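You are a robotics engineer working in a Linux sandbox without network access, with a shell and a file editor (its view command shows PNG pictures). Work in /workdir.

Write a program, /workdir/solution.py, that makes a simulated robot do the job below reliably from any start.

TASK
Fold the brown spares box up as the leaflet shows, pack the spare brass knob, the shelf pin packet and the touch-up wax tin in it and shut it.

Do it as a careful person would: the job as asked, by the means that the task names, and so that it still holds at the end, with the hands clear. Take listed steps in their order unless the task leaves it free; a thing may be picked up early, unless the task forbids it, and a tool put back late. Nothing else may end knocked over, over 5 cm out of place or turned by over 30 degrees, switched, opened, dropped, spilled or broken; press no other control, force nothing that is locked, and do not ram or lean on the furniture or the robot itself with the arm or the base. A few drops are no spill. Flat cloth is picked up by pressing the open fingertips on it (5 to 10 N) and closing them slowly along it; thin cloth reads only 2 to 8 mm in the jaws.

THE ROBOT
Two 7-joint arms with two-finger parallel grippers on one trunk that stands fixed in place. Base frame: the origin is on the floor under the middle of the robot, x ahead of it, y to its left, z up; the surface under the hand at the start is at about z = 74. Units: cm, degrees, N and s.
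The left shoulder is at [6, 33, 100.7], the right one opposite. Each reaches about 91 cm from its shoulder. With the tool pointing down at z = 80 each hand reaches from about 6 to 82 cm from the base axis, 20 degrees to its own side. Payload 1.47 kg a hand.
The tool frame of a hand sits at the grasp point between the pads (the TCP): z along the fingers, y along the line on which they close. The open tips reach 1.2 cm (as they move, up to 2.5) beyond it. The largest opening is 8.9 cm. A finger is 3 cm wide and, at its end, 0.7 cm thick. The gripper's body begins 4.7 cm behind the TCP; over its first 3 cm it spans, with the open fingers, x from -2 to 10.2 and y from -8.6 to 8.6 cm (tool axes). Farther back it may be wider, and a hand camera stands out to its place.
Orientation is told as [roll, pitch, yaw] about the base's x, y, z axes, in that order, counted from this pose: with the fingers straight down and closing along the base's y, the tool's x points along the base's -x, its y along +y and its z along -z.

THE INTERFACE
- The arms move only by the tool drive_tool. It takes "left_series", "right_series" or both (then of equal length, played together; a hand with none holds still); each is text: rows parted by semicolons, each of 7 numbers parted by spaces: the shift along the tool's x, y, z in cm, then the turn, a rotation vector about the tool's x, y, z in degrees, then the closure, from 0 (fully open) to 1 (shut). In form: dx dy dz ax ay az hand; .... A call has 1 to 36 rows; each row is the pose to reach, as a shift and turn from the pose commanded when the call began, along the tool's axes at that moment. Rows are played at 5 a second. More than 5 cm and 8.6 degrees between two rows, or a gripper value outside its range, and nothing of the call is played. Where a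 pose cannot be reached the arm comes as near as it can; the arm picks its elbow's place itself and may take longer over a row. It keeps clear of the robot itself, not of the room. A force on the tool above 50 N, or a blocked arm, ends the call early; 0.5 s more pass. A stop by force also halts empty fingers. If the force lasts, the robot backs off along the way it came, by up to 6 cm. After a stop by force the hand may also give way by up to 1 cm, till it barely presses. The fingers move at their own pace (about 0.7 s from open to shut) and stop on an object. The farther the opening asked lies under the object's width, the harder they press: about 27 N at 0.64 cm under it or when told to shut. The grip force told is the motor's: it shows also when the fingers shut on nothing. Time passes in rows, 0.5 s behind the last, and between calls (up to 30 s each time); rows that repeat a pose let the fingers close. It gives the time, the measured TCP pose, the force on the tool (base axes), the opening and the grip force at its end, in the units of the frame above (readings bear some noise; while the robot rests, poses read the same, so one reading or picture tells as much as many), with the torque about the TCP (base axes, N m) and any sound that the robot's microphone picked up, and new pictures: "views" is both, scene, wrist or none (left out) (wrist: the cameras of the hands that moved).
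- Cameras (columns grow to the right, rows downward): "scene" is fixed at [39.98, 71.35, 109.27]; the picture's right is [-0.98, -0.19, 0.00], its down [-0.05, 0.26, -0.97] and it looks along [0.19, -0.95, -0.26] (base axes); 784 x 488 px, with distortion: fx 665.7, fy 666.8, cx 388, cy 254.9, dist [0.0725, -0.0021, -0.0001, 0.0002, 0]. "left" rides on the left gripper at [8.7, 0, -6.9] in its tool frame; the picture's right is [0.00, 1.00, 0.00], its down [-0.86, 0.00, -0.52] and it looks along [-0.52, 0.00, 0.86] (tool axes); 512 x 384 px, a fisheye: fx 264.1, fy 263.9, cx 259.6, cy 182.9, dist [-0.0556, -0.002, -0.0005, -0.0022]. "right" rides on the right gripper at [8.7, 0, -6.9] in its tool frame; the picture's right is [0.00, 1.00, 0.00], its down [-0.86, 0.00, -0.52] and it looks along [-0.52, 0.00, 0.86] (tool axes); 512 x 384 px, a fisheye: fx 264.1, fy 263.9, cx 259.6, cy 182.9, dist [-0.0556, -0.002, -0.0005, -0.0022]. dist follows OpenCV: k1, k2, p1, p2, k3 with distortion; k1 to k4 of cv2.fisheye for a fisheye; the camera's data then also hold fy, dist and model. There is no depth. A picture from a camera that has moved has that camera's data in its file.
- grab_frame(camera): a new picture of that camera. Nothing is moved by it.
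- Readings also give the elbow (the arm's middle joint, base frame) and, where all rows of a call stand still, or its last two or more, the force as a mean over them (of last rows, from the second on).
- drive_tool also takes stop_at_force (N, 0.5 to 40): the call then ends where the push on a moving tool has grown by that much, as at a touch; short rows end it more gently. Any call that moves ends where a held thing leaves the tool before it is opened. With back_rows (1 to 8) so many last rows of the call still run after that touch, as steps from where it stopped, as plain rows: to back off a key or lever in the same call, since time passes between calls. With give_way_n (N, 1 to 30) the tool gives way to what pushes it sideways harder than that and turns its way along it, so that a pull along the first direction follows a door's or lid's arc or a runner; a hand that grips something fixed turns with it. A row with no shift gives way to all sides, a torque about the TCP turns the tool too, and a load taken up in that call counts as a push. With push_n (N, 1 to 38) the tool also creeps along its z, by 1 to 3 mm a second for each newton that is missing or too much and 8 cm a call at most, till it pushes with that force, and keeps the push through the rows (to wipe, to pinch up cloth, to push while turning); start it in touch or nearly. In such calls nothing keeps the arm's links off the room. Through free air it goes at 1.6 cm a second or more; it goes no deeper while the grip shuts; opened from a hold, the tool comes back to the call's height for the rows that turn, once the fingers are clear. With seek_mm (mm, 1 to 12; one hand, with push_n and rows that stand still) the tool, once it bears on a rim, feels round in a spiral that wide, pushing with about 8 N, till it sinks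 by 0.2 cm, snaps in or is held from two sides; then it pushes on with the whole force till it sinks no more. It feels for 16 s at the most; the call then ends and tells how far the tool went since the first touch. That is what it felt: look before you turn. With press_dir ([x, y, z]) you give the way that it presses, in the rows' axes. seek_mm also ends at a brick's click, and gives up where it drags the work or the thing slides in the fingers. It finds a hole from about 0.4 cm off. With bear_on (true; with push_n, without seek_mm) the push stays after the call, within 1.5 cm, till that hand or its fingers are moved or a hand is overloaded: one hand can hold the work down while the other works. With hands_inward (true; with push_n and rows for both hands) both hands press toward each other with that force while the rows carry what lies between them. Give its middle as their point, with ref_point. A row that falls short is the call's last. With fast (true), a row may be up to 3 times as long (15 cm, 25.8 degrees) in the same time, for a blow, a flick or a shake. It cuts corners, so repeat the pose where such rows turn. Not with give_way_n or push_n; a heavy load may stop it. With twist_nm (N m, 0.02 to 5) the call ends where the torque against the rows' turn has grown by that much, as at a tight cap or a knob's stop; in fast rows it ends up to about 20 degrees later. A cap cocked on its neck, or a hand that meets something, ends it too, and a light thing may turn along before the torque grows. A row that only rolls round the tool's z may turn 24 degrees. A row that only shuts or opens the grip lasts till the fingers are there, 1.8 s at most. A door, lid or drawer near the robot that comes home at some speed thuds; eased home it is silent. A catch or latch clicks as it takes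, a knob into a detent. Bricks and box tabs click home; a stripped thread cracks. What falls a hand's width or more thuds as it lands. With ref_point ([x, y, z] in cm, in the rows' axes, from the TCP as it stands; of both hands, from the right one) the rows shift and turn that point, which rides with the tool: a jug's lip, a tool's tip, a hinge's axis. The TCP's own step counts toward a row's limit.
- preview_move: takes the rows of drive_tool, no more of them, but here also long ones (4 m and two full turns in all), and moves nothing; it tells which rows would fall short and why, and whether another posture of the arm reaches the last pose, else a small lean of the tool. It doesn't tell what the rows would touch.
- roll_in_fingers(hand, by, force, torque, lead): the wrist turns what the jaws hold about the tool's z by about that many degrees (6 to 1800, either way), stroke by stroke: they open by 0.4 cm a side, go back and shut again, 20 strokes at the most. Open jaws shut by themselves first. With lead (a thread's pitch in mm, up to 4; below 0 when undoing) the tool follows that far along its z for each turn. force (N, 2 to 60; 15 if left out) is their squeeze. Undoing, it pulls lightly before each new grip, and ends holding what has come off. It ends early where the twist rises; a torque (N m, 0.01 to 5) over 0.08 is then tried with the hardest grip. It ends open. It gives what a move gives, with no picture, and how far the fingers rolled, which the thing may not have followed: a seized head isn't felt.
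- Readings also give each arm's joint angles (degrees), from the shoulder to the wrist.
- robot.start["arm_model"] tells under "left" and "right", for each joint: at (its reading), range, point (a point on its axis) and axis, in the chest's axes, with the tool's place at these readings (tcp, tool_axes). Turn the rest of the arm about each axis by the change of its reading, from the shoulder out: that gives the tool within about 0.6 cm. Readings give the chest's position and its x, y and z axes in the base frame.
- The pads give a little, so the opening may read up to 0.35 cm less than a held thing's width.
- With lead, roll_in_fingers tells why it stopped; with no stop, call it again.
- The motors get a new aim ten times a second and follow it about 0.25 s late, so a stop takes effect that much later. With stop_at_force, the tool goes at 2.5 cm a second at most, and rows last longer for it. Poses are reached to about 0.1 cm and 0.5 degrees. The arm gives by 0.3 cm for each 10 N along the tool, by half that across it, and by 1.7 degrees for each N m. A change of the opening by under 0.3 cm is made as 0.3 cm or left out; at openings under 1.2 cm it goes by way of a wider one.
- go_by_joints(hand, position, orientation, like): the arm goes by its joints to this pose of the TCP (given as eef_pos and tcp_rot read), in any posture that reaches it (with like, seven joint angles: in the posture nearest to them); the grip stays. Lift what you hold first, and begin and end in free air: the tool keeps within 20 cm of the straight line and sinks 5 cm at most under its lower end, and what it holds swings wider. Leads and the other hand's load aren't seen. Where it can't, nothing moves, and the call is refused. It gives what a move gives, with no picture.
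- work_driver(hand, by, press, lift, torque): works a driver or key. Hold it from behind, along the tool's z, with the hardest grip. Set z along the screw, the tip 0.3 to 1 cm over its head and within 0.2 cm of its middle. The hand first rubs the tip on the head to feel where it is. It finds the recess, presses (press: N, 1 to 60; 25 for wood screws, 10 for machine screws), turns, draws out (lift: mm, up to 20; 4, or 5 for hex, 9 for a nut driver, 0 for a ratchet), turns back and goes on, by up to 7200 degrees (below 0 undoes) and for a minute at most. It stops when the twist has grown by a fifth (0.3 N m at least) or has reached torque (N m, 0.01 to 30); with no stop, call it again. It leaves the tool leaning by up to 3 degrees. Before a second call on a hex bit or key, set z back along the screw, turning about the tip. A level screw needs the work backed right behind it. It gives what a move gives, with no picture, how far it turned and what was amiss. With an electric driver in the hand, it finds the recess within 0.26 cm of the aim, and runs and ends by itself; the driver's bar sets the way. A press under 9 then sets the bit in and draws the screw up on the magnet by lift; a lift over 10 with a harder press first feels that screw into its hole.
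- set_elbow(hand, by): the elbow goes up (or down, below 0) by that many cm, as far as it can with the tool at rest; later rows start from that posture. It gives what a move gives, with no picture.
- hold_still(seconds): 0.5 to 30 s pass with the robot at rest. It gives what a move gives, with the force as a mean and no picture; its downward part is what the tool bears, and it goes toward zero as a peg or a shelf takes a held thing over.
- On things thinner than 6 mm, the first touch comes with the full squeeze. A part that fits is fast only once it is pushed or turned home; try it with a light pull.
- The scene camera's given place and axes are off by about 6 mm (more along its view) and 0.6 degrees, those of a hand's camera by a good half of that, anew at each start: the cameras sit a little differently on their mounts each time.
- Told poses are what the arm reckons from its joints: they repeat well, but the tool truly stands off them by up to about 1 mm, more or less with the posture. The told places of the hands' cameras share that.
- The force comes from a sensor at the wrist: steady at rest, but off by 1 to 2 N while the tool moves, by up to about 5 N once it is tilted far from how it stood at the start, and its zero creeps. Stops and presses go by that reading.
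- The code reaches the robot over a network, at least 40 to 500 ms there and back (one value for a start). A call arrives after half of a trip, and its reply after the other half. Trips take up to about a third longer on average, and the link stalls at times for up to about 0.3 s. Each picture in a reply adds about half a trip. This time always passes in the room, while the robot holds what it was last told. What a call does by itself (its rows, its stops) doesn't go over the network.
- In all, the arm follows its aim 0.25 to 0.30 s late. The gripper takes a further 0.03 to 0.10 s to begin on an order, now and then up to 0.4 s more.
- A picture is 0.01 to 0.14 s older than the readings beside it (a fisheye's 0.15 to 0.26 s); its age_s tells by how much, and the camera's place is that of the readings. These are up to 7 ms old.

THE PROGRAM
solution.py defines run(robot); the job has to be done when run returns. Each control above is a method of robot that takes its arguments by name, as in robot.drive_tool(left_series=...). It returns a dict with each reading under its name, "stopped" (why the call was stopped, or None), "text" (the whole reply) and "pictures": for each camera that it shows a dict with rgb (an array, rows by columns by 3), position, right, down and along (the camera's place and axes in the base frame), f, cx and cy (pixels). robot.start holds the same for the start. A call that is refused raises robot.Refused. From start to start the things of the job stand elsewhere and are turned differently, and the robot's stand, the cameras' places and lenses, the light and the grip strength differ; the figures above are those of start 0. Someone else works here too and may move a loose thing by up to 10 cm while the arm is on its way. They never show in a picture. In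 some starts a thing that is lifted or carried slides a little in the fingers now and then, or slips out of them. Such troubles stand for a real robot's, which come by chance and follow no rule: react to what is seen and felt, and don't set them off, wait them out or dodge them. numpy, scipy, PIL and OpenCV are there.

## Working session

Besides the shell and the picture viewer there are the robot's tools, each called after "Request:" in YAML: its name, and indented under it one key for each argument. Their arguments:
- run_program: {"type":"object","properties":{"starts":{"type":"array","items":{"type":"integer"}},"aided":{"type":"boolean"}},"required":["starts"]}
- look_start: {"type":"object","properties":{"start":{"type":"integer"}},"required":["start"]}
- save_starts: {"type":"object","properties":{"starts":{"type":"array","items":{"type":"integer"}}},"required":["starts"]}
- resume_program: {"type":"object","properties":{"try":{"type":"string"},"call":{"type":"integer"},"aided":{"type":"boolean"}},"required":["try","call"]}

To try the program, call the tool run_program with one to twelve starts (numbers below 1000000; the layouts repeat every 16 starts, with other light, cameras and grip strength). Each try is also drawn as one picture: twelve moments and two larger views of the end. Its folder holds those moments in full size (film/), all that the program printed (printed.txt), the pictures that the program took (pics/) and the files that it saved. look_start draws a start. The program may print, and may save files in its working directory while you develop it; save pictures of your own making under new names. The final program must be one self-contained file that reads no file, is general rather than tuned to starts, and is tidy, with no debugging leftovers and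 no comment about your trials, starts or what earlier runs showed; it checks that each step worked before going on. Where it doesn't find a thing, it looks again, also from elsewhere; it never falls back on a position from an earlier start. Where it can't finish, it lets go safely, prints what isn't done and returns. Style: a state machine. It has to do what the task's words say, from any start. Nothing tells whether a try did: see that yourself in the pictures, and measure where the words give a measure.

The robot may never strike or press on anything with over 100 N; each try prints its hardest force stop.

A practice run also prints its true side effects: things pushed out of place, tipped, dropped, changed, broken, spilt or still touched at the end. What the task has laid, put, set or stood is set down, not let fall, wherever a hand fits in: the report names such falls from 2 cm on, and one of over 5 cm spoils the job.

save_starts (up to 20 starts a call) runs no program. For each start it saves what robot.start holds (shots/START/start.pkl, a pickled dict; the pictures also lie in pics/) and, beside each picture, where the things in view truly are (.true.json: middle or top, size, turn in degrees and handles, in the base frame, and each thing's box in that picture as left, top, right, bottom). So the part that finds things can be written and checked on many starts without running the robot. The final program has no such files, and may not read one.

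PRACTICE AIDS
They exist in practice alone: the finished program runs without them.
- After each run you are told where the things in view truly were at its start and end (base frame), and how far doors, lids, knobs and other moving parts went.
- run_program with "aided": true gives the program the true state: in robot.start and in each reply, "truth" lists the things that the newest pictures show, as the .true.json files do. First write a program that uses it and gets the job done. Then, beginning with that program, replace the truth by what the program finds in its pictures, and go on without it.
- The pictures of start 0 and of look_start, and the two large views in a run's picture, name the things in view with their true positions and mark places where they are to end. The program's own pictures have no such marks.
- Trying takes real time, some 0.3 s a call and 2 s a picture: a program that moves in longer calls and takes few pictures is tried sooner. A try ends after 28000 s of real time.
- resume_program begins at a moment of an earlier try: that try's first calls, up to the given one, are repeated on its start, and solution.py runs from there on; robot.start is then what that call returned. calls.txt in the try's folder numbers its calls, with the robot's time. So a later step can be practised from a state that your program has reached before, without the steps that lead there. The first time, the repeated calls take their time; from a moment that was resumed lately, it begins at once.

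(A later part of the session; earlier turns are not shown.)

```bash
cd /workdir && sed -n 1,420p src/5_job.py
```

```text
# ---------------------------------------------------------------- the job

SIDES = [side_name(sx) for sx in (NEAR, FAR)]
EARS = [ear_name(sx, sy) for sx in (NEAR, FAR) for sy in (FRONT, BACK)]
ROLL = ['front wall', 'wall top', 'inner wall']
WINGS = [wing_name(sx) for sx in (NEAR, FAR)]


class Job:
    """A state machine: each state does one step, checks it, and returns the next state.
    After a setback the hands let go, the box is looked at anew, and the step is tried again."""

    TRIES = 5
    FALL_BACK = {'seat_tabs': 'roll_front', 'lock_front': 'roll_front', 'tuck_flap': 'close_wings'}
    POSTURE = [-10, 35, 35, 110, -10, 50, -140]     # elbow over the arm, clear of the joints' ends
    REACH = 62

    def __init__(self, robot):
        self.robot = robot
        self.arms = Arms(robot)
        self.eyes = Eyes(robot)
        self.box = self.work_place = None
        self.fold = Counter()       # each panel's angle
        self.unseen = []            # panels that were bent since the last look
        self.mishaps = []           # the angles that they may have instead of the intended ones
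        self.grip = None            # the hand that holds the box down, and where
        self.calibrated = self.folded = False
        self.packed = []
        self.grasps = {name: [] for name in SPARES}

    def run(self):
        state, setbacks = 'survey', Counter()
        while state:
            self.log('==', state)
            try:
                state = getattr(self, state)()
            except (Setback, self.robot.Refused) as setback:
                self.log('FAILED', state, setback)
                setbacks[state] += 1
                self.retreat()
                if setbacks[state] >= self.TRIES:
                    print(f'Gave up at the step "{state}": {setback}.', self.undone())
                    return
                state = self.FALL_BACK.get(state, state)
        print('The box is folded, packed and shut.')

    def undone(self):
        left = [] if self.folded else ['fold the box']
        left += [f'pack the {name}' for name in SPARES if name not in self.packed] + ['shut the lid']
        return f'Not done: {", ".join(left)}.'

    def retreat(self):
        """Lets go of the card, takes both hands up and aside, and looks at the box from there."""
        arms = self.arms
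        for hand in sorted(HANDS, key=lambda hand: bool(self.grip) and hand == self.grip[0]):
            p, R, gap = arms.aim[hand] = arms.measured(hand)
            with suppress(Setback, self.robot.Refused):
                if arms.tip(hand)[2] < TABLE_Z + 22:
                    gap = min(OPEN, gap + 1.5)
                    arms.travel({hand: [Pose(p, R, gap), Pose(p - 5 * R[:, 2], R, gap)]}, step=1.2)
                    arms.rise(hand, 14)
                if self.box:
                    self.park(hand, attitude(90, 20) if hand == 'left' else attitude(-90, -25), OPEN)
        self.grip = None
        if self.box:
            with suppress(Setback):
                self.see()

    # ---- helpers

    def move(self, hand, way, **options):
        self.arms.travel({hand: way}, **options)

    def work(self, hand, way, **options):
        self.arms.work({hand: way}, **options)

    def push(self, hand, direction, force, way=None, **options):
        self.arms.press(hand, self.box.axes @ direction, force, way, **options)

    def tip(self, hand, finger=0, dx=0):
        return self.box.from_base(self.arms.tip(hand, finger, dx))

    def force(self, hand):
        return self.arms.force(hand) @ self.box.axes

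    def know(self, angles):
        """Notes angles that need no measuring."""
        self.fold, self.unseen, self.mishaps = Counter({**self.fold, **angles}), [], []

    def will_bend(self, angles, *mishaps):
        """Notes at what angles panels should come to rest; the next look measures them."""
        self.know(angles)
        self.unseen, self.mishaps = list(angles), mishaps

    def see(self, *panels, also=()):
        """Finds the box anew, with the angles of these panels and of those that were bent."""
        pictures = [*also, *(self.eyes.view(hand) for hand in HANDS)]
        panels = [name for name in PANELS if name in panels or name in self.unseen]
        guesses = [Counter({**self.fold, **angles}) for angles in ({}, *self.mishaps)]
        self.box, fold = self.eyes.find_box(pictures, self.box, guesses, panels)
        self.know(fold)
        self.log('see', panels)

    def expect(self, panel, low, high=180):
        if not low <= self.fold[panel] <= high:
            raise Setback(f'the {panel} stands at {self.fold[panel]:.0f} degrees')

    def hold(self, hand, y, R, gap=0):
        """One hand keeps the box down on the table."""
        if self.grip == (hand, y):
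            return
        self.let_go()
        tilt = np.hypot(R[2, 0], R[2, 1])
        self.move(hand, self.box.pose([0, y, 12], R, gap))
        self.move(hand, self.box.pose([0, y, CARD + 0.5 + tilt * (FINGER_HALF if gap else SHUT_HALF)], R, gap), step=2)
        self.arms.bear_down(hand, 25)
        self.grip = (hand, y)

    def let_go(self):
        if self.grip:
            hand, self.grip = self.grip[0], None
            self.work(hand, self.arms.shifted(hand, 2 * Z), step=0.7)
            self.arms.rise(hand, 13)
            self.park(hand)

    def park(self, hand, R=None, gap=None):
        """Takes a hand up and out to its own end of the box."""
        aim = self.arms.aim[hand]
        spot = [0, -20, 15] if hand == 'left' else [0, 24, 26 if self.fold['back wall'] > 20 else 15]
        way = [self.box.pose(spot, self.box.axes.T @ aim.R, aim.gap)]
        if R is not None:
            way.append(self.box.pose(spot, R, aim.gap if gap is None else gap))
        self.move(hand, way)

    # ---- finding the blank and bringing it within reach of both hands

    def survey(self):
        """Looks over the table, from other places too if the blank does not show."""
        for x, y, z, least in ((41, 22, 28, 0.73), (48, 14, 34, 0.69), (36, 28, 36, 0.64)):
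            for hand, sign in (('left', 1), ('right', -1)):
                self.move(hand, Pose(np.array([x, sign * y, TABLE_Z + z]), TOOL_DOWN, OPEN))
                self.arms.repose(hand, self.arms.aim[hand], self.POSTURE)
            pictures = [self.eyes.view(hand) for hand in HANDS]
            with suppress(Setback):
                self.box, _ = self.eyes.find_box(pictures, Frame(56, -10, 180), [self.fold], (), 24, 70, least)
                break
        else:
            raise Setback('the blank was not found')
        self.eyes.map_table(pictures, self.box)
        self.eyes.find_spares(pictures[0])
        self.work_place = self.choose_work_place()
        self.log('plan', self.eyes.table_edge, self.work_place, self.eyes.dish, self.eyes.spares)
        return 'slide_blank'

    def choose_work_place(self):
        """A place on the table that both arms reach well, with room for the hands around it."""
        edge = self.eyes.table_edge
        best_x = max(46, min(51, edge + 19))

        def place(x, y):
            return Frame(x, y, 180 + np.interp(x, [47, 56], [8, 0]) * np.interp(y, [-20, -6], [0, 1]))

        def cost(frame):
            room = min(clearance(self.eyes.obstacles, frame, (-half, half), ys)
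                       for half, ys in ((5, (-23.5, 33)), (15, (-19.5, 26))))
            return 3 * max(0, -room) + abs(frame.x - best_x) - 0.3 * frame.y

        return min((place(x, y) for x in max(46, edge + 9) + np.arange(12) for y in range(-26, -5)), key=cost)

    def off_place(self):
        goal = self.work_place
        return np.hypot(self.box.x - goal.x, self.box.y - goal.y) + abs(self.box.yaw - goal.yaw) / 3

    def slide_blank(self):
        """Takes the flat blank between both hands by its ends and slides it to the work place."""
        def room(end):
            return min(2, clearance(self.eyes.obstacles, self.box, (end[0] - 0.6, end[0] + 0.6), (end[1] - 4, end[1])))

        front = max(((10.4, EAR_END), (0, FRONT_EDGE), (-10.4, EAR_END)), key=room)
        ends = {'left': (*front, FRONT), 'right': (np.clip(front[0], -4, 4), FLAP_EDGE, BACK)}
        level = dict.fromkeys(HANDS, 0.08)

        def at(box, off, z=0.0):
            return {hand: box.pose([x, y + sy * off, level[hand] + z], attitude(-90 * sy), dx=FINGER_HALF)
                    for hand, (x, y, sy) in ends.items()}

        def squeeze():
            for hand in HANDS:
                level[hand] += np.clip(0.08 - self.tip(hand)[2], -0.1, 0.1) + (self.force(hand)[2] > 4) * 0.06
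            self.log('slide', off, self.tip('left'), self.tip('right'), self.force('left'), self.force('right'))
            return (self.force('right')[1] - self.force('left')[1]) / 2

        self.arms.travel(at(self.box, 1, 10))
        self.see()
        self.arms.travel(at(self.box, 0.8, 0.8))
        self.arms.work(at(self.box, 0.8), step=0.3)
        off = -0.1
        for _ in range(6):
            self.arms.work(at(self.box, off), step=0.3)
            lack = 7 - squeeze()
            if lack < 1.5:
                break
            off -= min(0.25, lack / 24)
        if lack > 4:
            raise Setback('the blank is not between the hands')
        start = np.array([self.box.x, self.box.y, self.box.yaw])
        change = np.array([self.work_place.x, self.work_place.y, self.work_place.yaw]) - start
        legs = int(np.ceil((np.hypot(*change[:2]) + 0.45 * abs(change[2])) / 6))
        for leg in range(legs):
            stations = [at(Frame(*start + t * change), off) for t in (leg + np.linspace(0, 1, 9)) / legs]
            self.arms.work({hand: [station[hand] for station in stations] for hand in HANDS})
            self.box = Frame(*start + (leg + 1) / legs * change)
            off -= np.clip((7 - squeeze()) / 24, -0.15, 0.15)
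        self.arms.work(at(self.box, 0.8), step=0.3)
        self.arms.travel(at(self.box, 1, 16))
        self.see()
        if self.off_place() > 3:
            raise Setback('the blank did not follow the hands')
        return 'start_sides' if self.calibrated else 'calibrate'

    def calibrate(self):
        """Shows the flat blank to each hand's camera from several sides."""
        views = []
        for hand, sign in (('left', 1), ('right', -1)):
            for tip, yaw, lean in (([3, 2 - 4 * sign, 17], 180, 10), ([0, 2 - 3 * sign, 11], 90, 20), ([-1, 2, 12], 30, 0)):
                self.move(hand, self.box.pose(tip, attitude(sign * yaw, sign * lean), OPEN))
                views.append(self.eyes.view(hand))
            self.move(hand, self.box.pose([10 * sign, -16 * sign, 15], attitude(35 * sign, 20 * sign)))
        self.box, self.calibrated = self.eyes.calibrate(views, self.box), True
        self.log('mounts', *self.eyes.mounts.values())
        return 'start_sides'

    # ---- leaflet step 2: the side walls

    def start_sides(self):
        """Gives both side walls a first bend, so that a finger can get behind them."""
        if self.off_place() > 4:
            return 'slide_blank'
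        if min(self.fold[name] for name in SIDES) < 7:
            self.squeeze_sides()
        self.arms.travel({'left': self.box.pose([6, -18, 15], attitude(45, 20)),
                          'right': self.box.pose([-6, 18, 15], attitude(-45, -20))})
        self.see()
        for name in SIDES:
            self.expect(name, 7)
        return 'slide_blank' if self.off_place() > 4 else 'fold_sides'

    def squeeze_sides(self):
        """Squeezes the blank across its side walls while lifting their edges, so that both rise."""
        sides = {'left': NEAR, 'right': FAR}
        length = SIDE_EDGE - SIDE_HINGE
        trim = {hand: np.zeros(3) for hand in HANDS}
        level = dict.fromkeys(HANDS, SHUT_HALF * sin(25))

        def at(x, z):
            return {hand: self.box.pose([sx * (x + FINGER_HALF), 0, level[hand] + z] + trim[hand], attitude(0, 25 * sx))
                    for hand, sx in sides.items()}

        def steer(angle):
            squeeze = (self.force('left')[0] - self.force('right')[0]) / 2
            lack = np.clip((np.interp(angle, [8, 18, 31], [26, 19, 12]) - squeeze) / 18, -0.6, 0.6)
            for hand, sx in sides.items():
                tip, up = self.tip(hand) - level[hand] * Z, self.force(hand)[2]
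                trim[hand] += [-sx * lack, -0.7 * tip[1], 0.8 * (length * sin(angle) - tip[2])]
                if tip[2] < 0.05 and up > 3:
                    trim[hand][2] += (up - 3) / 30
            self.log('steer', angle, self.force('left'), self.force('right'), self.tip('left'), self.tip('right'))
            return squeeze

        self.arms.travel(at(SIDE_EDGE + 1, 9))
        self.see()
        self.arms.travel(at(SIDE_EDGE + 0.7, 0.8))
        self.arms.work(at(SIDE_EDGE + 0.7, -0.2), step=0.3)
        level.update({hand: max(0.15, self.tip(hand)[2]) for hand in HANDS})
        self.log('level', level['left'], level['right'])
        if max(level.values()) > 0.42:
            raise Setback('a finger came down on the blank')
        self.will_bend(dict.fromkeys(SIDES, 18), dict.fromkeys(SIDES, 0))
        for _ in range(4):
            self.arms.work(at(SIDE_EDGE - 0.3, 0), step=0.3)
            steer(0)
        for angle in (4, 8, 13, 18, 24, 31, 39):
            self.arms.work(at(SIDE_HINGE + length * cos(angle) - 0.3, length * sin(angle)), step=0.25)
            if steer(angle) < 3:
                break
        else:
            self.arms.wait(3)
        trim = {hand: np.zeros(3) for hand in HANDS}
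        self.arms.work(at(SIDE_EDGE + 0.6, 2.2), step=0.35)
        self.arms.travel(at(SIDE_EDGE + 1, 13))

    def look_from_left(self):
        self.move('left', self.box.pose([0, -6, 13], attitude(90, 20), OPEN))
        self.see()

    def fold_sides(self):
        """Bends each side wall well past upright, so that it springs back to about upright."""
        self.hold('right', 10, attitude(-30, -25))
        self.look_from_left()
        for sx in (NEAR, FAR):
            if self.fold[side_name(sx)] < 70:
                self.bend_side(sx)
                self.look_from_left()
                self.expect(side_name(sx), 70)
        return 'fold_front_ears'

    def bend_side(self, sx):
        R = attitude(90, 20)
        finger, low = finger_toward(R, sx * X), FINGER_HALF * sin(20)

        def at(x, z):
            return self.box.pose([sx * x, -3, z + low], R, OPEN, finger)

        def on_wall(a, bite=0.0):
            if a < 85:
                return at(SIDE_HINGE + length * cos(a) + 0.15 * sin(a) - bite, length * sin(a) - overlap(a))
            return at(SIDE_HINGE + 3.8 * cos(a) + 0.15 * sin(a), 0.15 + 3.8 * sin(a) - 0.15 * cos(a))

        def overlap(a):
            return np.interp(a, [30, 60], [min(1.4, length * sin(rest) - 0.1), 1.4])

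        length, rest = SIDE_EDGE - SIDE_HINGE, np.clip(self.fold[side_name(sx)], 8, 17)
        self.will_bend({side_name(sx): 81})
        self.move('left', at(SIDE_EDGE + 0.6, 7))
        self.move('left', at(SIDE_EDGE + 0.6, length * sin(rest) - overlap(rest) + 0.3), step=2)
        self.work('left', [on_wall(rest), on_wall(rest, 0.35), on_wall(rest + 8, 0.35), on_wall(rest + 16, 0.2)], step=0.3)
        self.work('left', [on_wall(a) for a in np.linspace(rest + 24, 132, 12)], step=1)
        self.push('left', [-0.35 * sx, 0, -0.94], 10, rows=25)
        self.log('side', self.force('left'), self.tip('left', finger))
        self.move('left', [on_wall(a) for a in np.linspace(132, 65, 6)] + [at(11, 7)], step=1.5)

    # ---- leaflet step 3: the four ears

    def fold_front_ears(self):
        if self.grip is None:
            self.hold('right', 10, attitude(-30, -25))
            self.look_from_left()
        self.fold_ears('left', FRONT, attitude(90, 20), self.look_from_left)
        self.park('left', attitude(180, 25), 0)
        return 'fold_back_ears'

    def look_from_right(self):
        self.move('right', self.box.pose([0, 9, 13], attitude(-90, -20), OPEN))
        self.see()

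    def fold_back_ears(self):
        self.hold('left', -10, attitude(180, 25))
        self.look_from_right()
        self.fold_ears('right', BACK, attitude(-90, -20), self.look_from_right)
        self.park('right', attitude(180, -22), 0)
        return 'raise_front'

    def fold_ears(self, hand, sy, R, look):
        for sx in (NEAR, FAR):
            name = ear_name(sx, sy)
            if self.fold[name] < 76:
                self.will_bend({name: 87})
                self.bend_ear(hand, sx, sy, R)
                look()
                self.expect(name, 76, 110)

    def bend_ear(self, hand, sx, sy, R):
        """One finger sweeps the ear round, then the jaws pinch it toward its side wall."""
        inner = finger_toward(R, -sx * X)
        reach, most = (4.0, 148) if sy == FRONT else (3.7, 153)

        def at(x, y, z, gap, finger=inner):
            return self.box.pose([sx * x, sy * y, z], R, gap, finger)

        def on_ear(a):
            x = SIDE_HINGE + 0.05 - reach * sin(a) + 0.15 * cos(a) + np.interp(a, [60, 90], [1.2, 0])
            outer = np.interp(a, [60, 105, 120], [14, 10.5, 8.4])
            return at(x, EAR_HINGE + reach * cos(a) + 0.15 * sin(a) + FINGER_HALF, 2, min(OPEN, outer - x))

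        beside = EAR_HINGE + reach + FINGER_HALF
        self.move(hand, at(12, beside, 7.5, 2.5))
        self.move(hand, at(12, beside, 2, 2.5), step=2)
        self.work(hand, [on_ear(a) for a in [*np.linspace(0, 105, 9), *np.linspace(108, most, 9)]], step=1)
        self.arms.wait(5)
        y = EAR_HINGE + reach * cos(most) + FINGER_HALF + 0.1
        self.move(hand, [at(8.2, y, 2, 7.5, -inner), at(8.2, y, 4, 7.5, -inner), at(9.6, y, 7.5, OPEN, -inner)], step=1)

    # ---- leaflet steps 4 and 5: the front wall, rolled over the ears and locked

    def edge_pose(self, sy, y, z, lean, spin=0, nod=0):
        """The fingers' narrow faces against the blank's front or back end."""
        return self.box.pose([0, y, z], attitude((spin - 90) * sy, -lean * sy, nod), 2.4, dx=FINGER_HALF)

    def lift_edge(self, hand, sy, hinge, edge, height, force):
        """Gets under a cut edge that lies on the table: one finger lifts it by friction, the other
        stays low, takes it over, and leans back into a ramp. A raised edge needs only the ramp."""
        length, half = abs(edge - hinge), 1.2 + SHUT_HALF

        def at(z, above, lean, spin, nod):
            out = np.sqrt(length ** 2 - (z + above * cos(lean)) ** 2) + half * abs(sin(spin)) - above * sin(lean)
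            return self.edge_pose(sy, hinge + sy * out, level + z, lean, spin, nod)

        if height > 2.8:
            self.move(hand, [self.edge_pose(sy, edge + sy, z, 40) for z in (height + 6, 2.3)])
            return
        self.move(hand, self.edge_pose(sy, edge + sy, 10, 0, 5))
        self.move(hand, self.edge_pose(sy, edge + sy, 0.6, 0, 5))
        self.work(hand, self.edge_pose(sy, edge + sy, -0.2, 0, 5), step=0.3)
        level = self.tip(hand)[2]
        stations = [(0, 0, 0, 5, 0), (0.5, 0.4, 0, 5, 15), (0.5, 0.4, 0, -5, 15), (0.6, 0.8, 8, -5, 0), (2.1, 0.8, 38, 0, 0)]
        self.work(hand, [self.edge_pose(sy, edge + sy, level, 0, 5), at(*stations[0])], step=0.3)
        self.push(hand, -sy * Y, force)
        for first, last in zip(stations, stations[1:]):
            self.log('edge', self.force(hand), self.tip(hand, dx=FINGER_HALF))
            offset = (self.arms.aim[hand].p - at(*first).p) * [1, 1, 0]
            if np.linalg.norm(offset) > 1.5:
                raise Setback('the fingers lost the edge')
            way = [at(*station) for station in np.linspace(first, last, 7)[1:]]
            self.push(hand, -sy * Y, force, [pose._replace(p=pose.p + offset) for pose in way])
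        self.log('edge', self.force(hand), self.tip(hand, dx=FINGER_HALF), truth=1)

    def raise_front(self):
        def under(a):
            r = np.interp(a, [12, 15, 25, 45, 70, 90], [9.3, 8.9, 8.3, 8.2, 8.4, 8.6])
```

```bash
cd /workdir && sed -n 420,880p src/5_job.py
```

```text
            r = np.interp(a, [12, 15, 25, 45, 70, 90], [9.3, 8.9, 8.3, 8.2, 8.4, 8.6])
            return self.edge_pose(FRONT, FRONT_HINGE - r * cos(a) - 0.15 * sin(a), 0.15 + r * sin(a),
                                  np.interp(a, [12, 15], [40, 48]))

        def over(beta):
            return self.edge_pose(FRONT, *front_point(94, beta, 3.7), 42)

        def look():
            self.move('left', self.box.pose([0, -15, 14], attitude(90, 15), OPEN))
            self.see()

        self.hold('right', 2.5, attitude(180, -22))
        look()
        top = self.fold['wall top']
        height = front_point(self.fold['front wall'], top + self.fold['inner wall'], INNER_HINGE - FRONT_EDGE, top)[1]
        self.will_bend({'front wall': 52, 'wall top': 16})
        self.lift_edge('left', FRONT, FRONT_HINGE, FRONT_EDGE, height, 5)
        self.work('left', [under(a) for a in [*np.linspace(14, 17, 3), *np.linspace(22, 88, 10)]], step=0.7, turn_step=4)
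        self.work('left', [over(beta) for beta in (10, 22, 34, 45)], step=0.6)
        self.arms.wait(5)
        self.move('left', [over(15), under(80), under(65), self.edge_pose(FRONT, -16, 8, 35)], step=1.5)
        look()
        self.expect('front wall', 35)
        self.park('left', attitude(180, 32), 0)
        return 'roll_front'

    def hold_back_ears(self):
        """The right fingers stand on the two back ears, which keeps both side walls upright."""
        if self.grip == ('right', 6.9):
            return
        R = attitude(90, -18)
        self.let_go()
        self.park('right', R, OPEN)
        self.move('right', self.box.pose([0, 6.9, 11], R, OPEN))
        self.see()
        self.move('right', self.box.pose([0, 6.9, 6.2], R, OPEN))
        self.push('right', -Z, 6, rows=8)
        if self.tip('right')[2] < 3.3:
            raise Setback('the fingers missed the back ears')
        self.work('right', self.box.pose([0, 6.9, self.tip('right')[2] - 0.55], R, 7.9), step=0.2)
        self.push('right', -Z, 10, rows=8, bear_on=True)
        self.log('ears', self.force('right'), self.tip('right'))
        self.grip = ('right', 6.9)
        self.know(dict.fromkeys(SIDES, 91))

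    def astride(self, z, gap):
        return self.box.pose([0, (2 * FRONT_HINGE + TOP_HINGE - INNER_HINGE) / 2, z], attitude(180), gap)

    def roll_front(self):
        """One finger rolls the inner wall over the ears, then the jaws pinch it to the front wall."""
        inner = finger_toward(attitude(180), Y)

        def by_back(y, z, lean, gap):
            return self.box.pose([0, y, z], attitude(180, lean), gap, inner, dy=0.3 * inner)

        def by_pad(beta, along, lean):
            y, z = front_point(90, beta, along, 68)
            y, z = (y - 0.2, z - 0.15) if beta < 145 else (y, z - 0.3)
            gap = (y - FRONT_HINGE + 0.18) * cos(lean) + max(0, -sin(lean)) * (WALL_TOP - z)
            return self.box.pose([0, y, z], attitude(180, lean), 6 if beta < 110 else gap, inner)

        def by_outer(y, z):
            return self.box.pose([0, y, z], attitude(180, 40), 5.6, -inner)

        self.hold_back_ears()
        self.move('left', by_back(-17.5, 9, 32, 0))
        self.see('front wall', 'wall top')
        upright, bent = self.fold['front wall'] > 80, self.fold['wall top'] + self.fold['inner wall'] - 6
        sprung = [dict(zip(ROLL + SIDES, (*angles, 81, 81))) for angles in ((53, 43, 67), (52, 25, 10))]
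        self.will_bend(dict(zip(ROLL, (90, 75, 104))), *sprung)
        if upright and bent > 140:
            self.move('left', [self.astride(12, 6), self.astride(7, 6)])
            self.work('left', self.astride(1.9, 6), step=1.2)
            return 'seat_tabs'
        if bent > 60:
            self.move('left', [by_outer(-14, 7), by_outer(-14, 3)])
            self.work('left', by_outer(-7.5, 3), step=0.6)
        else:
            self.move('left', by_back(-16.5, 5, 32, 0))
            raising = [(wall, 0, 2.9, 0) for wall in (35, 45, 55, 65)] + [(82, 15, 3.5, 6.5), (88, 30, 3.8, 6.5)]
            self.work('left', [by_back(*front_point(wall, max(bent, beta), along), 32, gap)
                               for wall, beta, along, gap in raising], step=0.8)
            rolling = ((90, 55, 28), (90, 78, 22), (88, 100, 15))
            self.work('left', [by_back(*front_point(wall, max(bent, beta), 4), lean, 6.5)
                               for wall, beta, lean in rolling] + [by_pad(105, 3.9, 12)], step=0.35, turn_step=3)
        self.log('roll', self.force('left'), truth=1)
        self.work('left', [by_pad(beta, 3.85, lean) for beta, lean in ((120, 6), (135, 0), (148, -6), (158, -12))],
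                  step=0.3, turn_step=3)
        for station in ((167, 3.75, -12), (174, 3.6, -12), (180, 3.5, -12), (186, 3.4, -8)):
            self.work('left', [by_pad(*station)] * 2, step=0.3, turn_step=3)
        self.log('rolled', self.force('left'), self.tip('left', inner), self.arms.measured('left').gap, self.arms.reply['left_gripper_force'], truth=1)
        return 'seat_tabs'

    def seat_tabs(self):
        """Pinches the double wall flat and strokes down it, which starts the tabs into their slots."""
        for z, gap in ((1.9, 0.55), (1.3, 0)):
            self.work('left', [self.astride(z, 1.4)] + [self.astride(z, gap)] * 4, turn_step=3)
            self.log('pinch', self.force('left'), self.tip('left'), self.arms.measured('left').gap, self.arms.reply['left_gripper_force'], truth=1)
            if 0.6 < self.arms.measured('left').gap < 1.04:
                break
        else:
            raise Setback('the inner wall did not come flat to the front wall')
        self.work('left', self.astride(z - 0.8, gap), step=0.2)
        self.log('stroke', self.force('left'), self.tip('left'), self.arms.clicks, truth=1)
        self.work('left', [self.astride(z - 0.6, 3)] * 2)
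        self.arms.rise('left', WALL_TOP + 1.5)
        return 'lock_front'

    def lock_front(self):
        """Presses on the wall top till the inner wall's two tabs have clicked home."""
        self.move('left', [self.box.pose([0, -6.75, WALL_TOP + z], attitude(180)) for z in (1.5, 1.5, 1.5, 0.5)])
        for force in (8, 16, 26):
            self.push('left', -Z, force, rows=8)
            self.log('lock', force, self.force('left'), self.tip('left'), self.arms.clicks)
            if self.arms.clicks >= 2 and force > 10:
                break
        self.arms.rise('left', 12)
        if self.arms.clicks < 2:
            raise Setback('the tabs did not click home')
        self.know(dict.fromkeys(ROLL + SIDES + EARS, 90))
        self.let_go()
        self.park('right', attitude(-90, -20), OPEN)
        self.move('left', self.box.pose([0, -3, 13], attitude(90, 26), 7))
        self.see()
        return 'raise_back'

    # ---- leaflet steps 6 and 7: the back wall, the lid's wings and its flap

    def hold_tray(self):
        self.hold('left', -1, attitude(90, 26), 7)

    def look_at_lid(self, *panels):
        self.move('right', self.box.pose([0, 20, 24], attitude(-90, -15), OPEN))
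        self.see(*panels)

    def raise_back(self):
        def under(a):
            r = np.interp(a, [6, 8, 13, 30, 60], [21.2, 20.5, 19.5, 17.5, 16])
            return self.edge_pose(BACK, BACK_HINGE + r * cos(a) + 0.15 * sin(a), 0.15 + r * sin(a),
                                  np.interp(a, [6, 8], [40, 48]))

        self.hold_tray()
        if self.fold['back wall'] < 20:
            self.move('right', self.box.pose([0, 22, 14], attitude(-90), OPEN))
            self.see()
        hinge, along, _ = lid_axes(self.fold['back wall'], self.fold['lid'])
        self.will_bend({'back wall': 44})
        self.lift_edge('right', BACK, BACK_HINGE, FLAP_EDGE, (hinge + (FLAP_EDGE - LID_HINGE) * along)[2], 4)
        self.work('right', [under(a) for a in [*np.linspace(6.3, 8, 6), *np.linspace(11, 98, 22)]], step=1.2, turn_step=4)
        self.arms.wait(5)
        self.work('right', [under(a) for a in np.linspace(98, 50, 8)], step=2)
        self.move('right', [self.edge_pose(BACK, 25, 13, 48), self.edge_pose(BACK, 27, 24, 40)])
        self.look_at_lid('lid')
        self.expect('back wall', 30)
        return 'crease_wings'

    def crease_wings(self):
        self.hold_tray()
        for sx in (FAR, NEAR):
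            name = wing_name(sx)
            if self.fold[name] < 36:
                self.will_bend({name: 53})
                self.twist_wing(sx)
                self.look_at_lid()
                self.expect(name, 36)
        return 'crease_flap'

    def twist_wing(self, sx):
        """Takes a wing by its faces and turns it about its crease."""
        hinge, along, inward = lid_axes(self.fold['back wall'] + self.fold['lid'] + 9, 3)

        def at(a, gap, back=0.0, slant=17):
            out = cos(a) * sx * X + sin(a) * inward
            R = tool_axes(sx * (sin(slant) * along - cos(slant) * out), -(cos(slant) * along + sin(slant) * out))
            return self.box.pose(hinge + sx * WING_HINGE * X + (9.4 + back) * along + 2.4 * out, R)._replace(gap=gap)

        self.move('right', [at(0, OPEN, 9, 0), at(0, OPEN, 3)])
        self.move('right', at(0, OPEN))
        self.work('right', [at(0, gap) for gap in (7, 5, 3, 1.5, 0, 0)] + [at(a, 0) for a in np.linspace(5, 105, 21)])
        self.move('right', [at(a, 0) for a in np.linspace(98, 55, 7)] + [at(55, 3)] * 2 + [at(55, 3, 4), at(40, 3, 10, 0)])

    def crease_flap(self):
        """Takes the lid's flap by its faces and turns it about its crease."""
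        rest = self.fold['back wall'] + self.fold['lid'] + 2

        def at(wall, a, gap, back=0.0):
            hinge, along, inward = lid_axes(wall, 3)
            out = cos(a) * along + sin(a) * inward
            R = tool_axes(sin(15) * out - cos(15) * X, -cos(15) * out - sin(15) * X)
            return self.box.pose(hinge + LID_LENGTH * along + (1.2 + back) * out, R)._replace(gap=gap)

        self.hold_tray()
        self.will_bend({'lid flap': 48})
        self.move('right', at(rest + 7, 0, OPEN, 5))
        self.move('right', at(rest, 0, OPEN))
        self.work('right', [at(rest, 0, gap) for gap in (7, 5, 3, 1.5, 0, 0)]
                  + [at(rest - 0.1 * a, a, 0) for a in np.linspace(5, 98, 21)])
        self.move('right', [at(rest, a, 0) for a in np.linspace(92, 55, 7)] + [at(rest, 55, 3)] * 2 + [at(rest, 55, 3, 7)])
        self.look_at_lid()
        self.expect('lid flap', 30)
        self.park('right', attitude(-90, -25), OPEN)
        self.let_go()
        self.folded = True
        return 'pack'

    # ---- packing

    def pack(self):
        """Packs the next spare; one that leaves the fingers no room has to wait for its neighbour."""
        waiting = [name for name in SPARES if name not in self.packed]
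        if not waiting:
            self.arms.rise('left', 11)
            self.park('left', attitude(45, 28), 0)
            return 'close_wings'
        name = next((name for name in waiting if name not in self.eyes.spares
                     or self.plan_grasp(name, self.eyes.spares[name]).room > 0), waiting[0])
        self.look_for(name)
        if not self.is_packed(name):
            grasp = self.pick(name)
            try:
                self.see()
                self.set_down(name, grasp, in_box=not grasp.nod)
            except Setback:
                if self.holding():
                    self.set_down(name, grasp, in_box=False)
                raise
            self.look_for(name)
        if self.is_packed(name):
            self.packed.append(name)
        elif len(self.grasps[name]) > 4:
            raise Setback(f'the {name} is not in the box')
        return 'pack'

    def is_packed(self, name):
        """In its spot, which is clear of the flap and the wings; after many tries, anywhere in the box."""
        place = self.box.from_base(self.eyes.spares[name].origin)[:2]
        inside = np.all(np.abs(place) < [SIDE_HINGE, EAR_HINGE]) and len(self.grasps[name]) > 3
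        return inside or np.linalg.norm(place - SPARES[name].spot) < 1.3

    def plan_grasp(self, name, place):
        """How the hand is best turned to take a spare: with room for the fingers, and straight
        down where the arm reaches that far."""
        spare = SPARES[name]
        around = [footprint(frame, *SPARES[other][:2]) for other, frame in self.eyes.spares.items() if other != name]
        around += [footprint(self.eyes.dish, *DISH, hollow=True)] if self.eyes.dish else []
        around = np.vstack(around + [footprint(self.box, 2 * SIDE_HINGE + 0.5, 2 * BACK_HINGE + 0.5, hollow=True)])
        away = np.degrees(np.arctan2(*(place.origin - SHOULDER['left'])[1::-1]))
        if spare.width < spare.length:
            ways = [(place.yaw + 90 * k, spare[1 - k % 2]) for k in range(4)]
        else:
            ways = [(heading, spare.width) for heading in range(0, 360, 10)]
        choices = []
        for (heading, width), nod in product(ways, (0, 12, 24, 36, 45)):
            R, half = turn(Z, heading) @ attitude(0, 0, -nod), width / 2 + 2
            room = clearance(around, Frame(place.x, place.y, heading), (-FINGER_HALF, FINGER_HALF), (-half, half))
            twist = abs(wrap(heading - away + 40))
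            cost = (max(0, wrist_reach('left', place.origin - R[:, 2], R) - self.REACH) + nod / 60 + (nod > 0) / 2
                    + twist / 400 + 5 * (twist > 115) + (width - spare.width) / 5 - min(room, 0.8)
                    + sum(abs(wrap(heading - tried.heading, 180)) < 25 for tried in self.grasps[name]) / 3)
            choices.append((cost, Grasp(R, heading, nod, width, room)))
        return min(choices, key=lambda choice: choice[0])[1]

    def over(self, place, grasp, z, gap):
        return Frame(place.x, place.y, 0).pose(z * Z, grasp.R, gap)

    def look_for(self, name):
        """Looks where a spare was last seen, and then around the table."""
        places = [self.eyes.spares.get(name), self.eyes.dish]
        places += [Frame(*self.box.to_base([x, y, 0])[:2], 0) for x, y in ((0, -16), (0, -2), (12, -24), (-12, -28), (0, -40))]
        for k, place in enumerate(filter(None, places)):
            if k or np.linalg.norm(self.arms.tip('left') - place.origin - 11 * Z) > 3:
                if self.arms.tip('left')[2] < TABLE_Z + 10:
                    self.arms.rise('left', 11)
                self.move('left', self.over(place, self.plan_grasp(name, place), 18 if k else 12, OPEN))
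            if name in self.eyes.find_spares(self.eyes.view('left')):
                self.log('found', name, self.eyes.spares[name])
                return
        raise Setback(f'the {name} was not found')

    def holding(self):
        return self.arms.aim['left'].gap < 0.6 < self.arms.measured('left').gap - 0.3

    def pick(self, name):
        """Brings the fingers over a spare till it shows where they are, and takes it up."""
        arms = self.arms
        for _ in range(4):
            place = self.eyes.spares[name]
            grasp = self.plan_grasp(name, place)
            slant = FINGER_HALF * sin(grasp.nod)
            self.move('left', self.over(place, grasp, 6.3 + slant, OPEN))
            if name not in self.eyes.find_spares(self.eyes.view('left')):
                self.look_for(name)
            elif np.linalg.norm(self.eyes.spares[name].origin - place.origin) < 0.8:
                break
        place, low, opening = self.eyes.spares[name], DISH_FLOOR + 0.15 + slant, grasp.width + 1.7
        self.log('pick', name, place, grasp[1:])
        self.grasps[name].append(grasp)
        self.move('left', self.over(place, grasp, 5.6 + slant, opening))
        if arms.drive({'left': self.over(place, grasp, low, opening)}, step=0.5, stop_at_force=4):
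            low = arms.tip('left')[2] - TABLE_Z + 0.15
            if low - slant > SPARES[name].height - 0.2:
                raise Setback(f'the fingers met something beside the {name}')
        closing = [self.over(place, grasp, low, gap) for gap in grasp.width + np.array([1.2, 0.6, 0])]
        self.work('left', closing + [closing[-1]._replace(gap=0.4)] * 3)
        self.log('grip', low, arms.measured('left').gap, arms.reply['left_gripper_force'], self.force('left'))
        self.work('left', arms.shifted('left', (2.3 if list(SPARES)[0] in self.packed + [name] else 3.1) * Z), step=0.8, carrying=True)
        if not self.holding():
            raise Setback(f'the {name} is not in the fingers')
        return grasp

    def set_down(self, name, grasp, in_box):
        """Carries a spare low over the table and sets it into its spot in the box; or else in front
        of the box, where it can be taken again from straight above."""
        spare, arms, held = SPARES[name], self.arms, self.arms.aim['left']
        R = self.box.axes.T @ held.R if grasp.nod else attitude(spare.hand_yaw)
        low, clear = 0.15 + FINGER_HALF * sin(grasp.nod), WALL_TOP + 1
        (_, y, z), porch = self.tip('left'), (spare.spot[0], -13.5)
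        spot = spare.spot if in_box else porch

        def at(place, z):
            return self.box.pose([*place, z], R, grasp.width)._replace(gap=held.gap)

        height = z if y < -11 else max(z, clear + low)
        way = [arms.shifted('left', (height - z) * Z)]
        way += [at(porch, height)] if y < -11 or not in_box else []
        way += [at(porch, clear + low)] if y < -11 and in_box else []
        way += [at(spot, clear + low)] if in_box else []
        try:
            self.work('left', way, step=2.5, carrying=True)
            arms.drive({'left': at(spot, low + CARD * in_box - 0.2)}, step=0.45, stop_at_force=3.5, carrying=True)
        finally:
            self.eyes.spares[name] = Frame(*arms.tip('left')[:2], 0)
        self.log('set', self.tip('left'), self.force('left'), arms.measured('left').gap)
        if not self.holding():
            raise Setback(f'the {name} slipped out of the fingers')
        if in_box and self.tip('left')[2] > 2.2:
            arms.rise('left', clear + low + 1)
            raise Setback(f'the {name} met something on its way into the box')
        gap = arms.measured('left').gap
        self.work('left', [arms.shifted('left', 0 * Z, gap + more) for more in (0, 0.6, 1.2, 1.5)])
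        self.work('left', arms.shifted('left', 5 * Z), step=1.7)
        self.move('left', arms.shifted('left', (11 - self.tip('left')[2]) * Z, OPEN))

    # ---- leaflet step 8: shutting the lid

    def lid_hand(self, back, lid, along, slope, gap=OPEN, off=0.0):
        """The right hand with one fingertip on the lid's back and the other beside the far wing."""
        hinge, u, inward = lid_axes(back, lid)
        roll = np.degrees(np.arcsin(2.5 / (gap + 0.2)))
        R = tool_axes(np.array([0, cos(slope), -sin(slope)]),
                      cos(roll) * np.array([0, -sin(slope), -cos(slope)]) + sin(roll) * X)
        finger = finger_toward(R, X)
        return self.box.pose(hinge + along * u - (CARD / 2 + off) * inward - 2.2 * X, R, gap, finger,
                             -FINGER_HALF, 0.2 * finger)

    def close_wings(self):
        """Brings the lid over the tray, and lowers it with both wings pressed inside the side walls."""
        def stop_hand(x, y, z):
            R = attitude(0, 28)
            return self.box.pose([x, y, z], R, dy=SHUT_HALF * finger_toward(R, Y))

        def wing_hand(slope, x):
            hinge, along, inward = lid_axes(90, 90 - slope)
            return self.box.pose(hinge + 8.5 * along + 2 * inward + x * X, attitude(0, 25, 12), dx=-FINGER_HALF)

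        def both(slopes, xs, gaps):
            stations = np.column_stack(np.broadcast_arrays(slopes, xs, gaps))
            self.arms.work({'left': [wing_hand(a, x) for a, x, _ in stations],
                            'right': [self.lid_hand(90, 90 - a, 10, a, gap) for a, _, gap in stations]})
            self.log('lid', stations[-1], self.force('left'), self.force('right'), truth=1)

        if self.fold['lid'] > 52:
            return 'tuck_flap'
        self.move('left', stop_hand(-2, -11, 12))
        self.see('back wall')
        back, lid = self.fold['back wall'], self.fold['lid']
        self.will_bend({'back wall': 90, 'lid': 62}, {'back wall': 50, 'lid': 22})
        self.move('left', stop_hand(-2, -8.5, 4.5))
        self.work('left', stop_hand(-2, -7.4, 4.5), step=0.4)
        self.move('right', [self.lid_hand(back + 11, lid, 24, 35, off=3), self.lid_hand(back - 2, lid, 18, 50, off=3),
                            self.lid_hand(back - 2, lid, 11.8, 50, off=2)])
        self.work('right', [self.lid_hand(*station, 50) for station in np.linspace((back, lid, 11.8), (90, max(11, lid), 10.9), 8)], step=1.2)
        self.work('right', [self.lid_hand(90, a, along, min(50, 90 - a))
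                            for a, along in np.linspace((max(11, lid), 10.9), (44, 10), 8)], step=0.8)
        self.work('left', stop_hand(-2, -9.5, 4.5), step=0.5)
        self.move('left', [stop_hand(10, -12, 8), wing_hand(46, 12)])
        both(46, np.linspace(11, 7.9, 7), np.linspace(OPEN, 5.9, 7))
        for x, gap in ((7.5, 5.3), (7.3, 4.9)):
            both([46] * 3, x, gap)
            both(np.linspace(44, 35, 6), x, gap)
            if self.force('right')[2] < 7:
                break
        else:
            raise Setback('a wing stands on its side wall')
        both(np.linspace(33, 25, 5), np.linspace(x, 7.6, 5), np.linspace(gap, 5.6, 5))
        both(25, np.linspace(8, 11, 6), np.linspace(6.1, OPEN, 6))
        self.arms.travel({'left': self.arms.shifted('left', self.box.axes @ [0, -5, 8]),
                          'right': self.arms.shifted('right', self.box.axes @ [0, 4, 6])})
        self.know(dict.fromkeys(WINGS, 88))
        self.will_bend({'lid': 62}, {'back wall': 50, 'lid': 22, **dict.fromkeys(WINGS, 53)})
        from_the_side = self.eyes.view('left')
        self.move('left', self.box.pose([0, -15, 15], attitude(90, 30), OPEN))
        self.see(also=[from_the_side])
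        self.expect('lid', 52)
        return 'tuck_flap'

    def tuck_flap(self):
        """Bends the flap in and lowers the lid, while the right fingers back the box."""
        def backing(y, z):
            return self.box.pose([0, y, z], attitude(90, -28), 7, dx=-FINGER_HALF)

        def straddle(slope, flap, off=0.0, lift=0.0):
            hinge, along, inward = lid_axes(90, 90 - slope)
            down, inside = cos(flap) * along + sin(flap) * inward, cos(flap) * inward - sin(flap) * along
            on_lid = hinge + 10.3 * along - (CARD / 2 + lift) * inward
            on_flap = hinge + LID_LENGTH * along + 2.4 * down - CARD / 2 * inside
            span = on_lid - on_flap
            R = tool_axes(-X, np.cross(unit(span), X))
            finger = finger_toward(R, -span)
            return self.box.pose(on_flap + (0.15 - off) * R[:, 2], R, np.linalg.norm(span) - 0.2, finger, dy=0.1 * finger)

        def bend_in(first, last):
            bending = np.linspace((slope, first, 0, 1.5), (max(13, slope - 4), last, 0, 0), 12)
            self.work('left', [straddle(*station) for station in bending], step=0.6)
            self.log('folded', self.force('left'), self.force('right'), truth=1)
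            self.work('left', [straddle(a, last) for a in np.linspace(bending[-1, 0], 13, 10)], step=0.6)
            self.log('in', self.force('left'), self.force('right'), truth=1)
            return self.force('left')[2] < 8

        slope = 90 - self.fold['lid']
        self.know({'lid flap': 88})
        self.will_bend({'lid': 90}, {'lid flap': 15}, {'lid': 90 - slope, 'lid flap': 48})
        self.move('right', backing(11, 12))
        self.move('right', backing(9.5, 4.2))
        self.work('right', backing(BACK_HINGE + 0.05, 4.2), step=0.4)
        if slope > 9:
            self.move('left', straddle(slope, 45, 4, 1.5))
            self.move('left', straddle(slope, 45, 0.5, 1.5))
            if not (bend_in(45, 118) or bend_in(118, 135)):
                raise Setback('the flap stands on the front wall')
            self.work('left', [straddle(13, 85), straddle(13, 85, 4)], step=1)
        self.move('left', self.box.pose([0, -5.8, 10.5], attitude(90)))
        self.work('left', self.box.pose([0, -5.8, WALL_TOP + 0.3], attitude(90)), step=0.6)
        self.push('left', -Z, 12, rows=8)
        self.log('pressed', self.force('left'), self.force('right'), self.tip('left'), truth=1)
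        self.work('right', backing(9.5, 4.2), step=0.5)
        self.arms.rise('left', 12)
        self.move('right', backing(13, 14))
        self.move('left', self.box.pose([0, -12, 14], attitude(90, 30), OPEN))
        self.see()
        self.expect('lid', 85)
        self.expect('lid flap', 60)
        self.park('left')
        self.park('right')
        return None


def run(robot):
    Job(robot).run()
```

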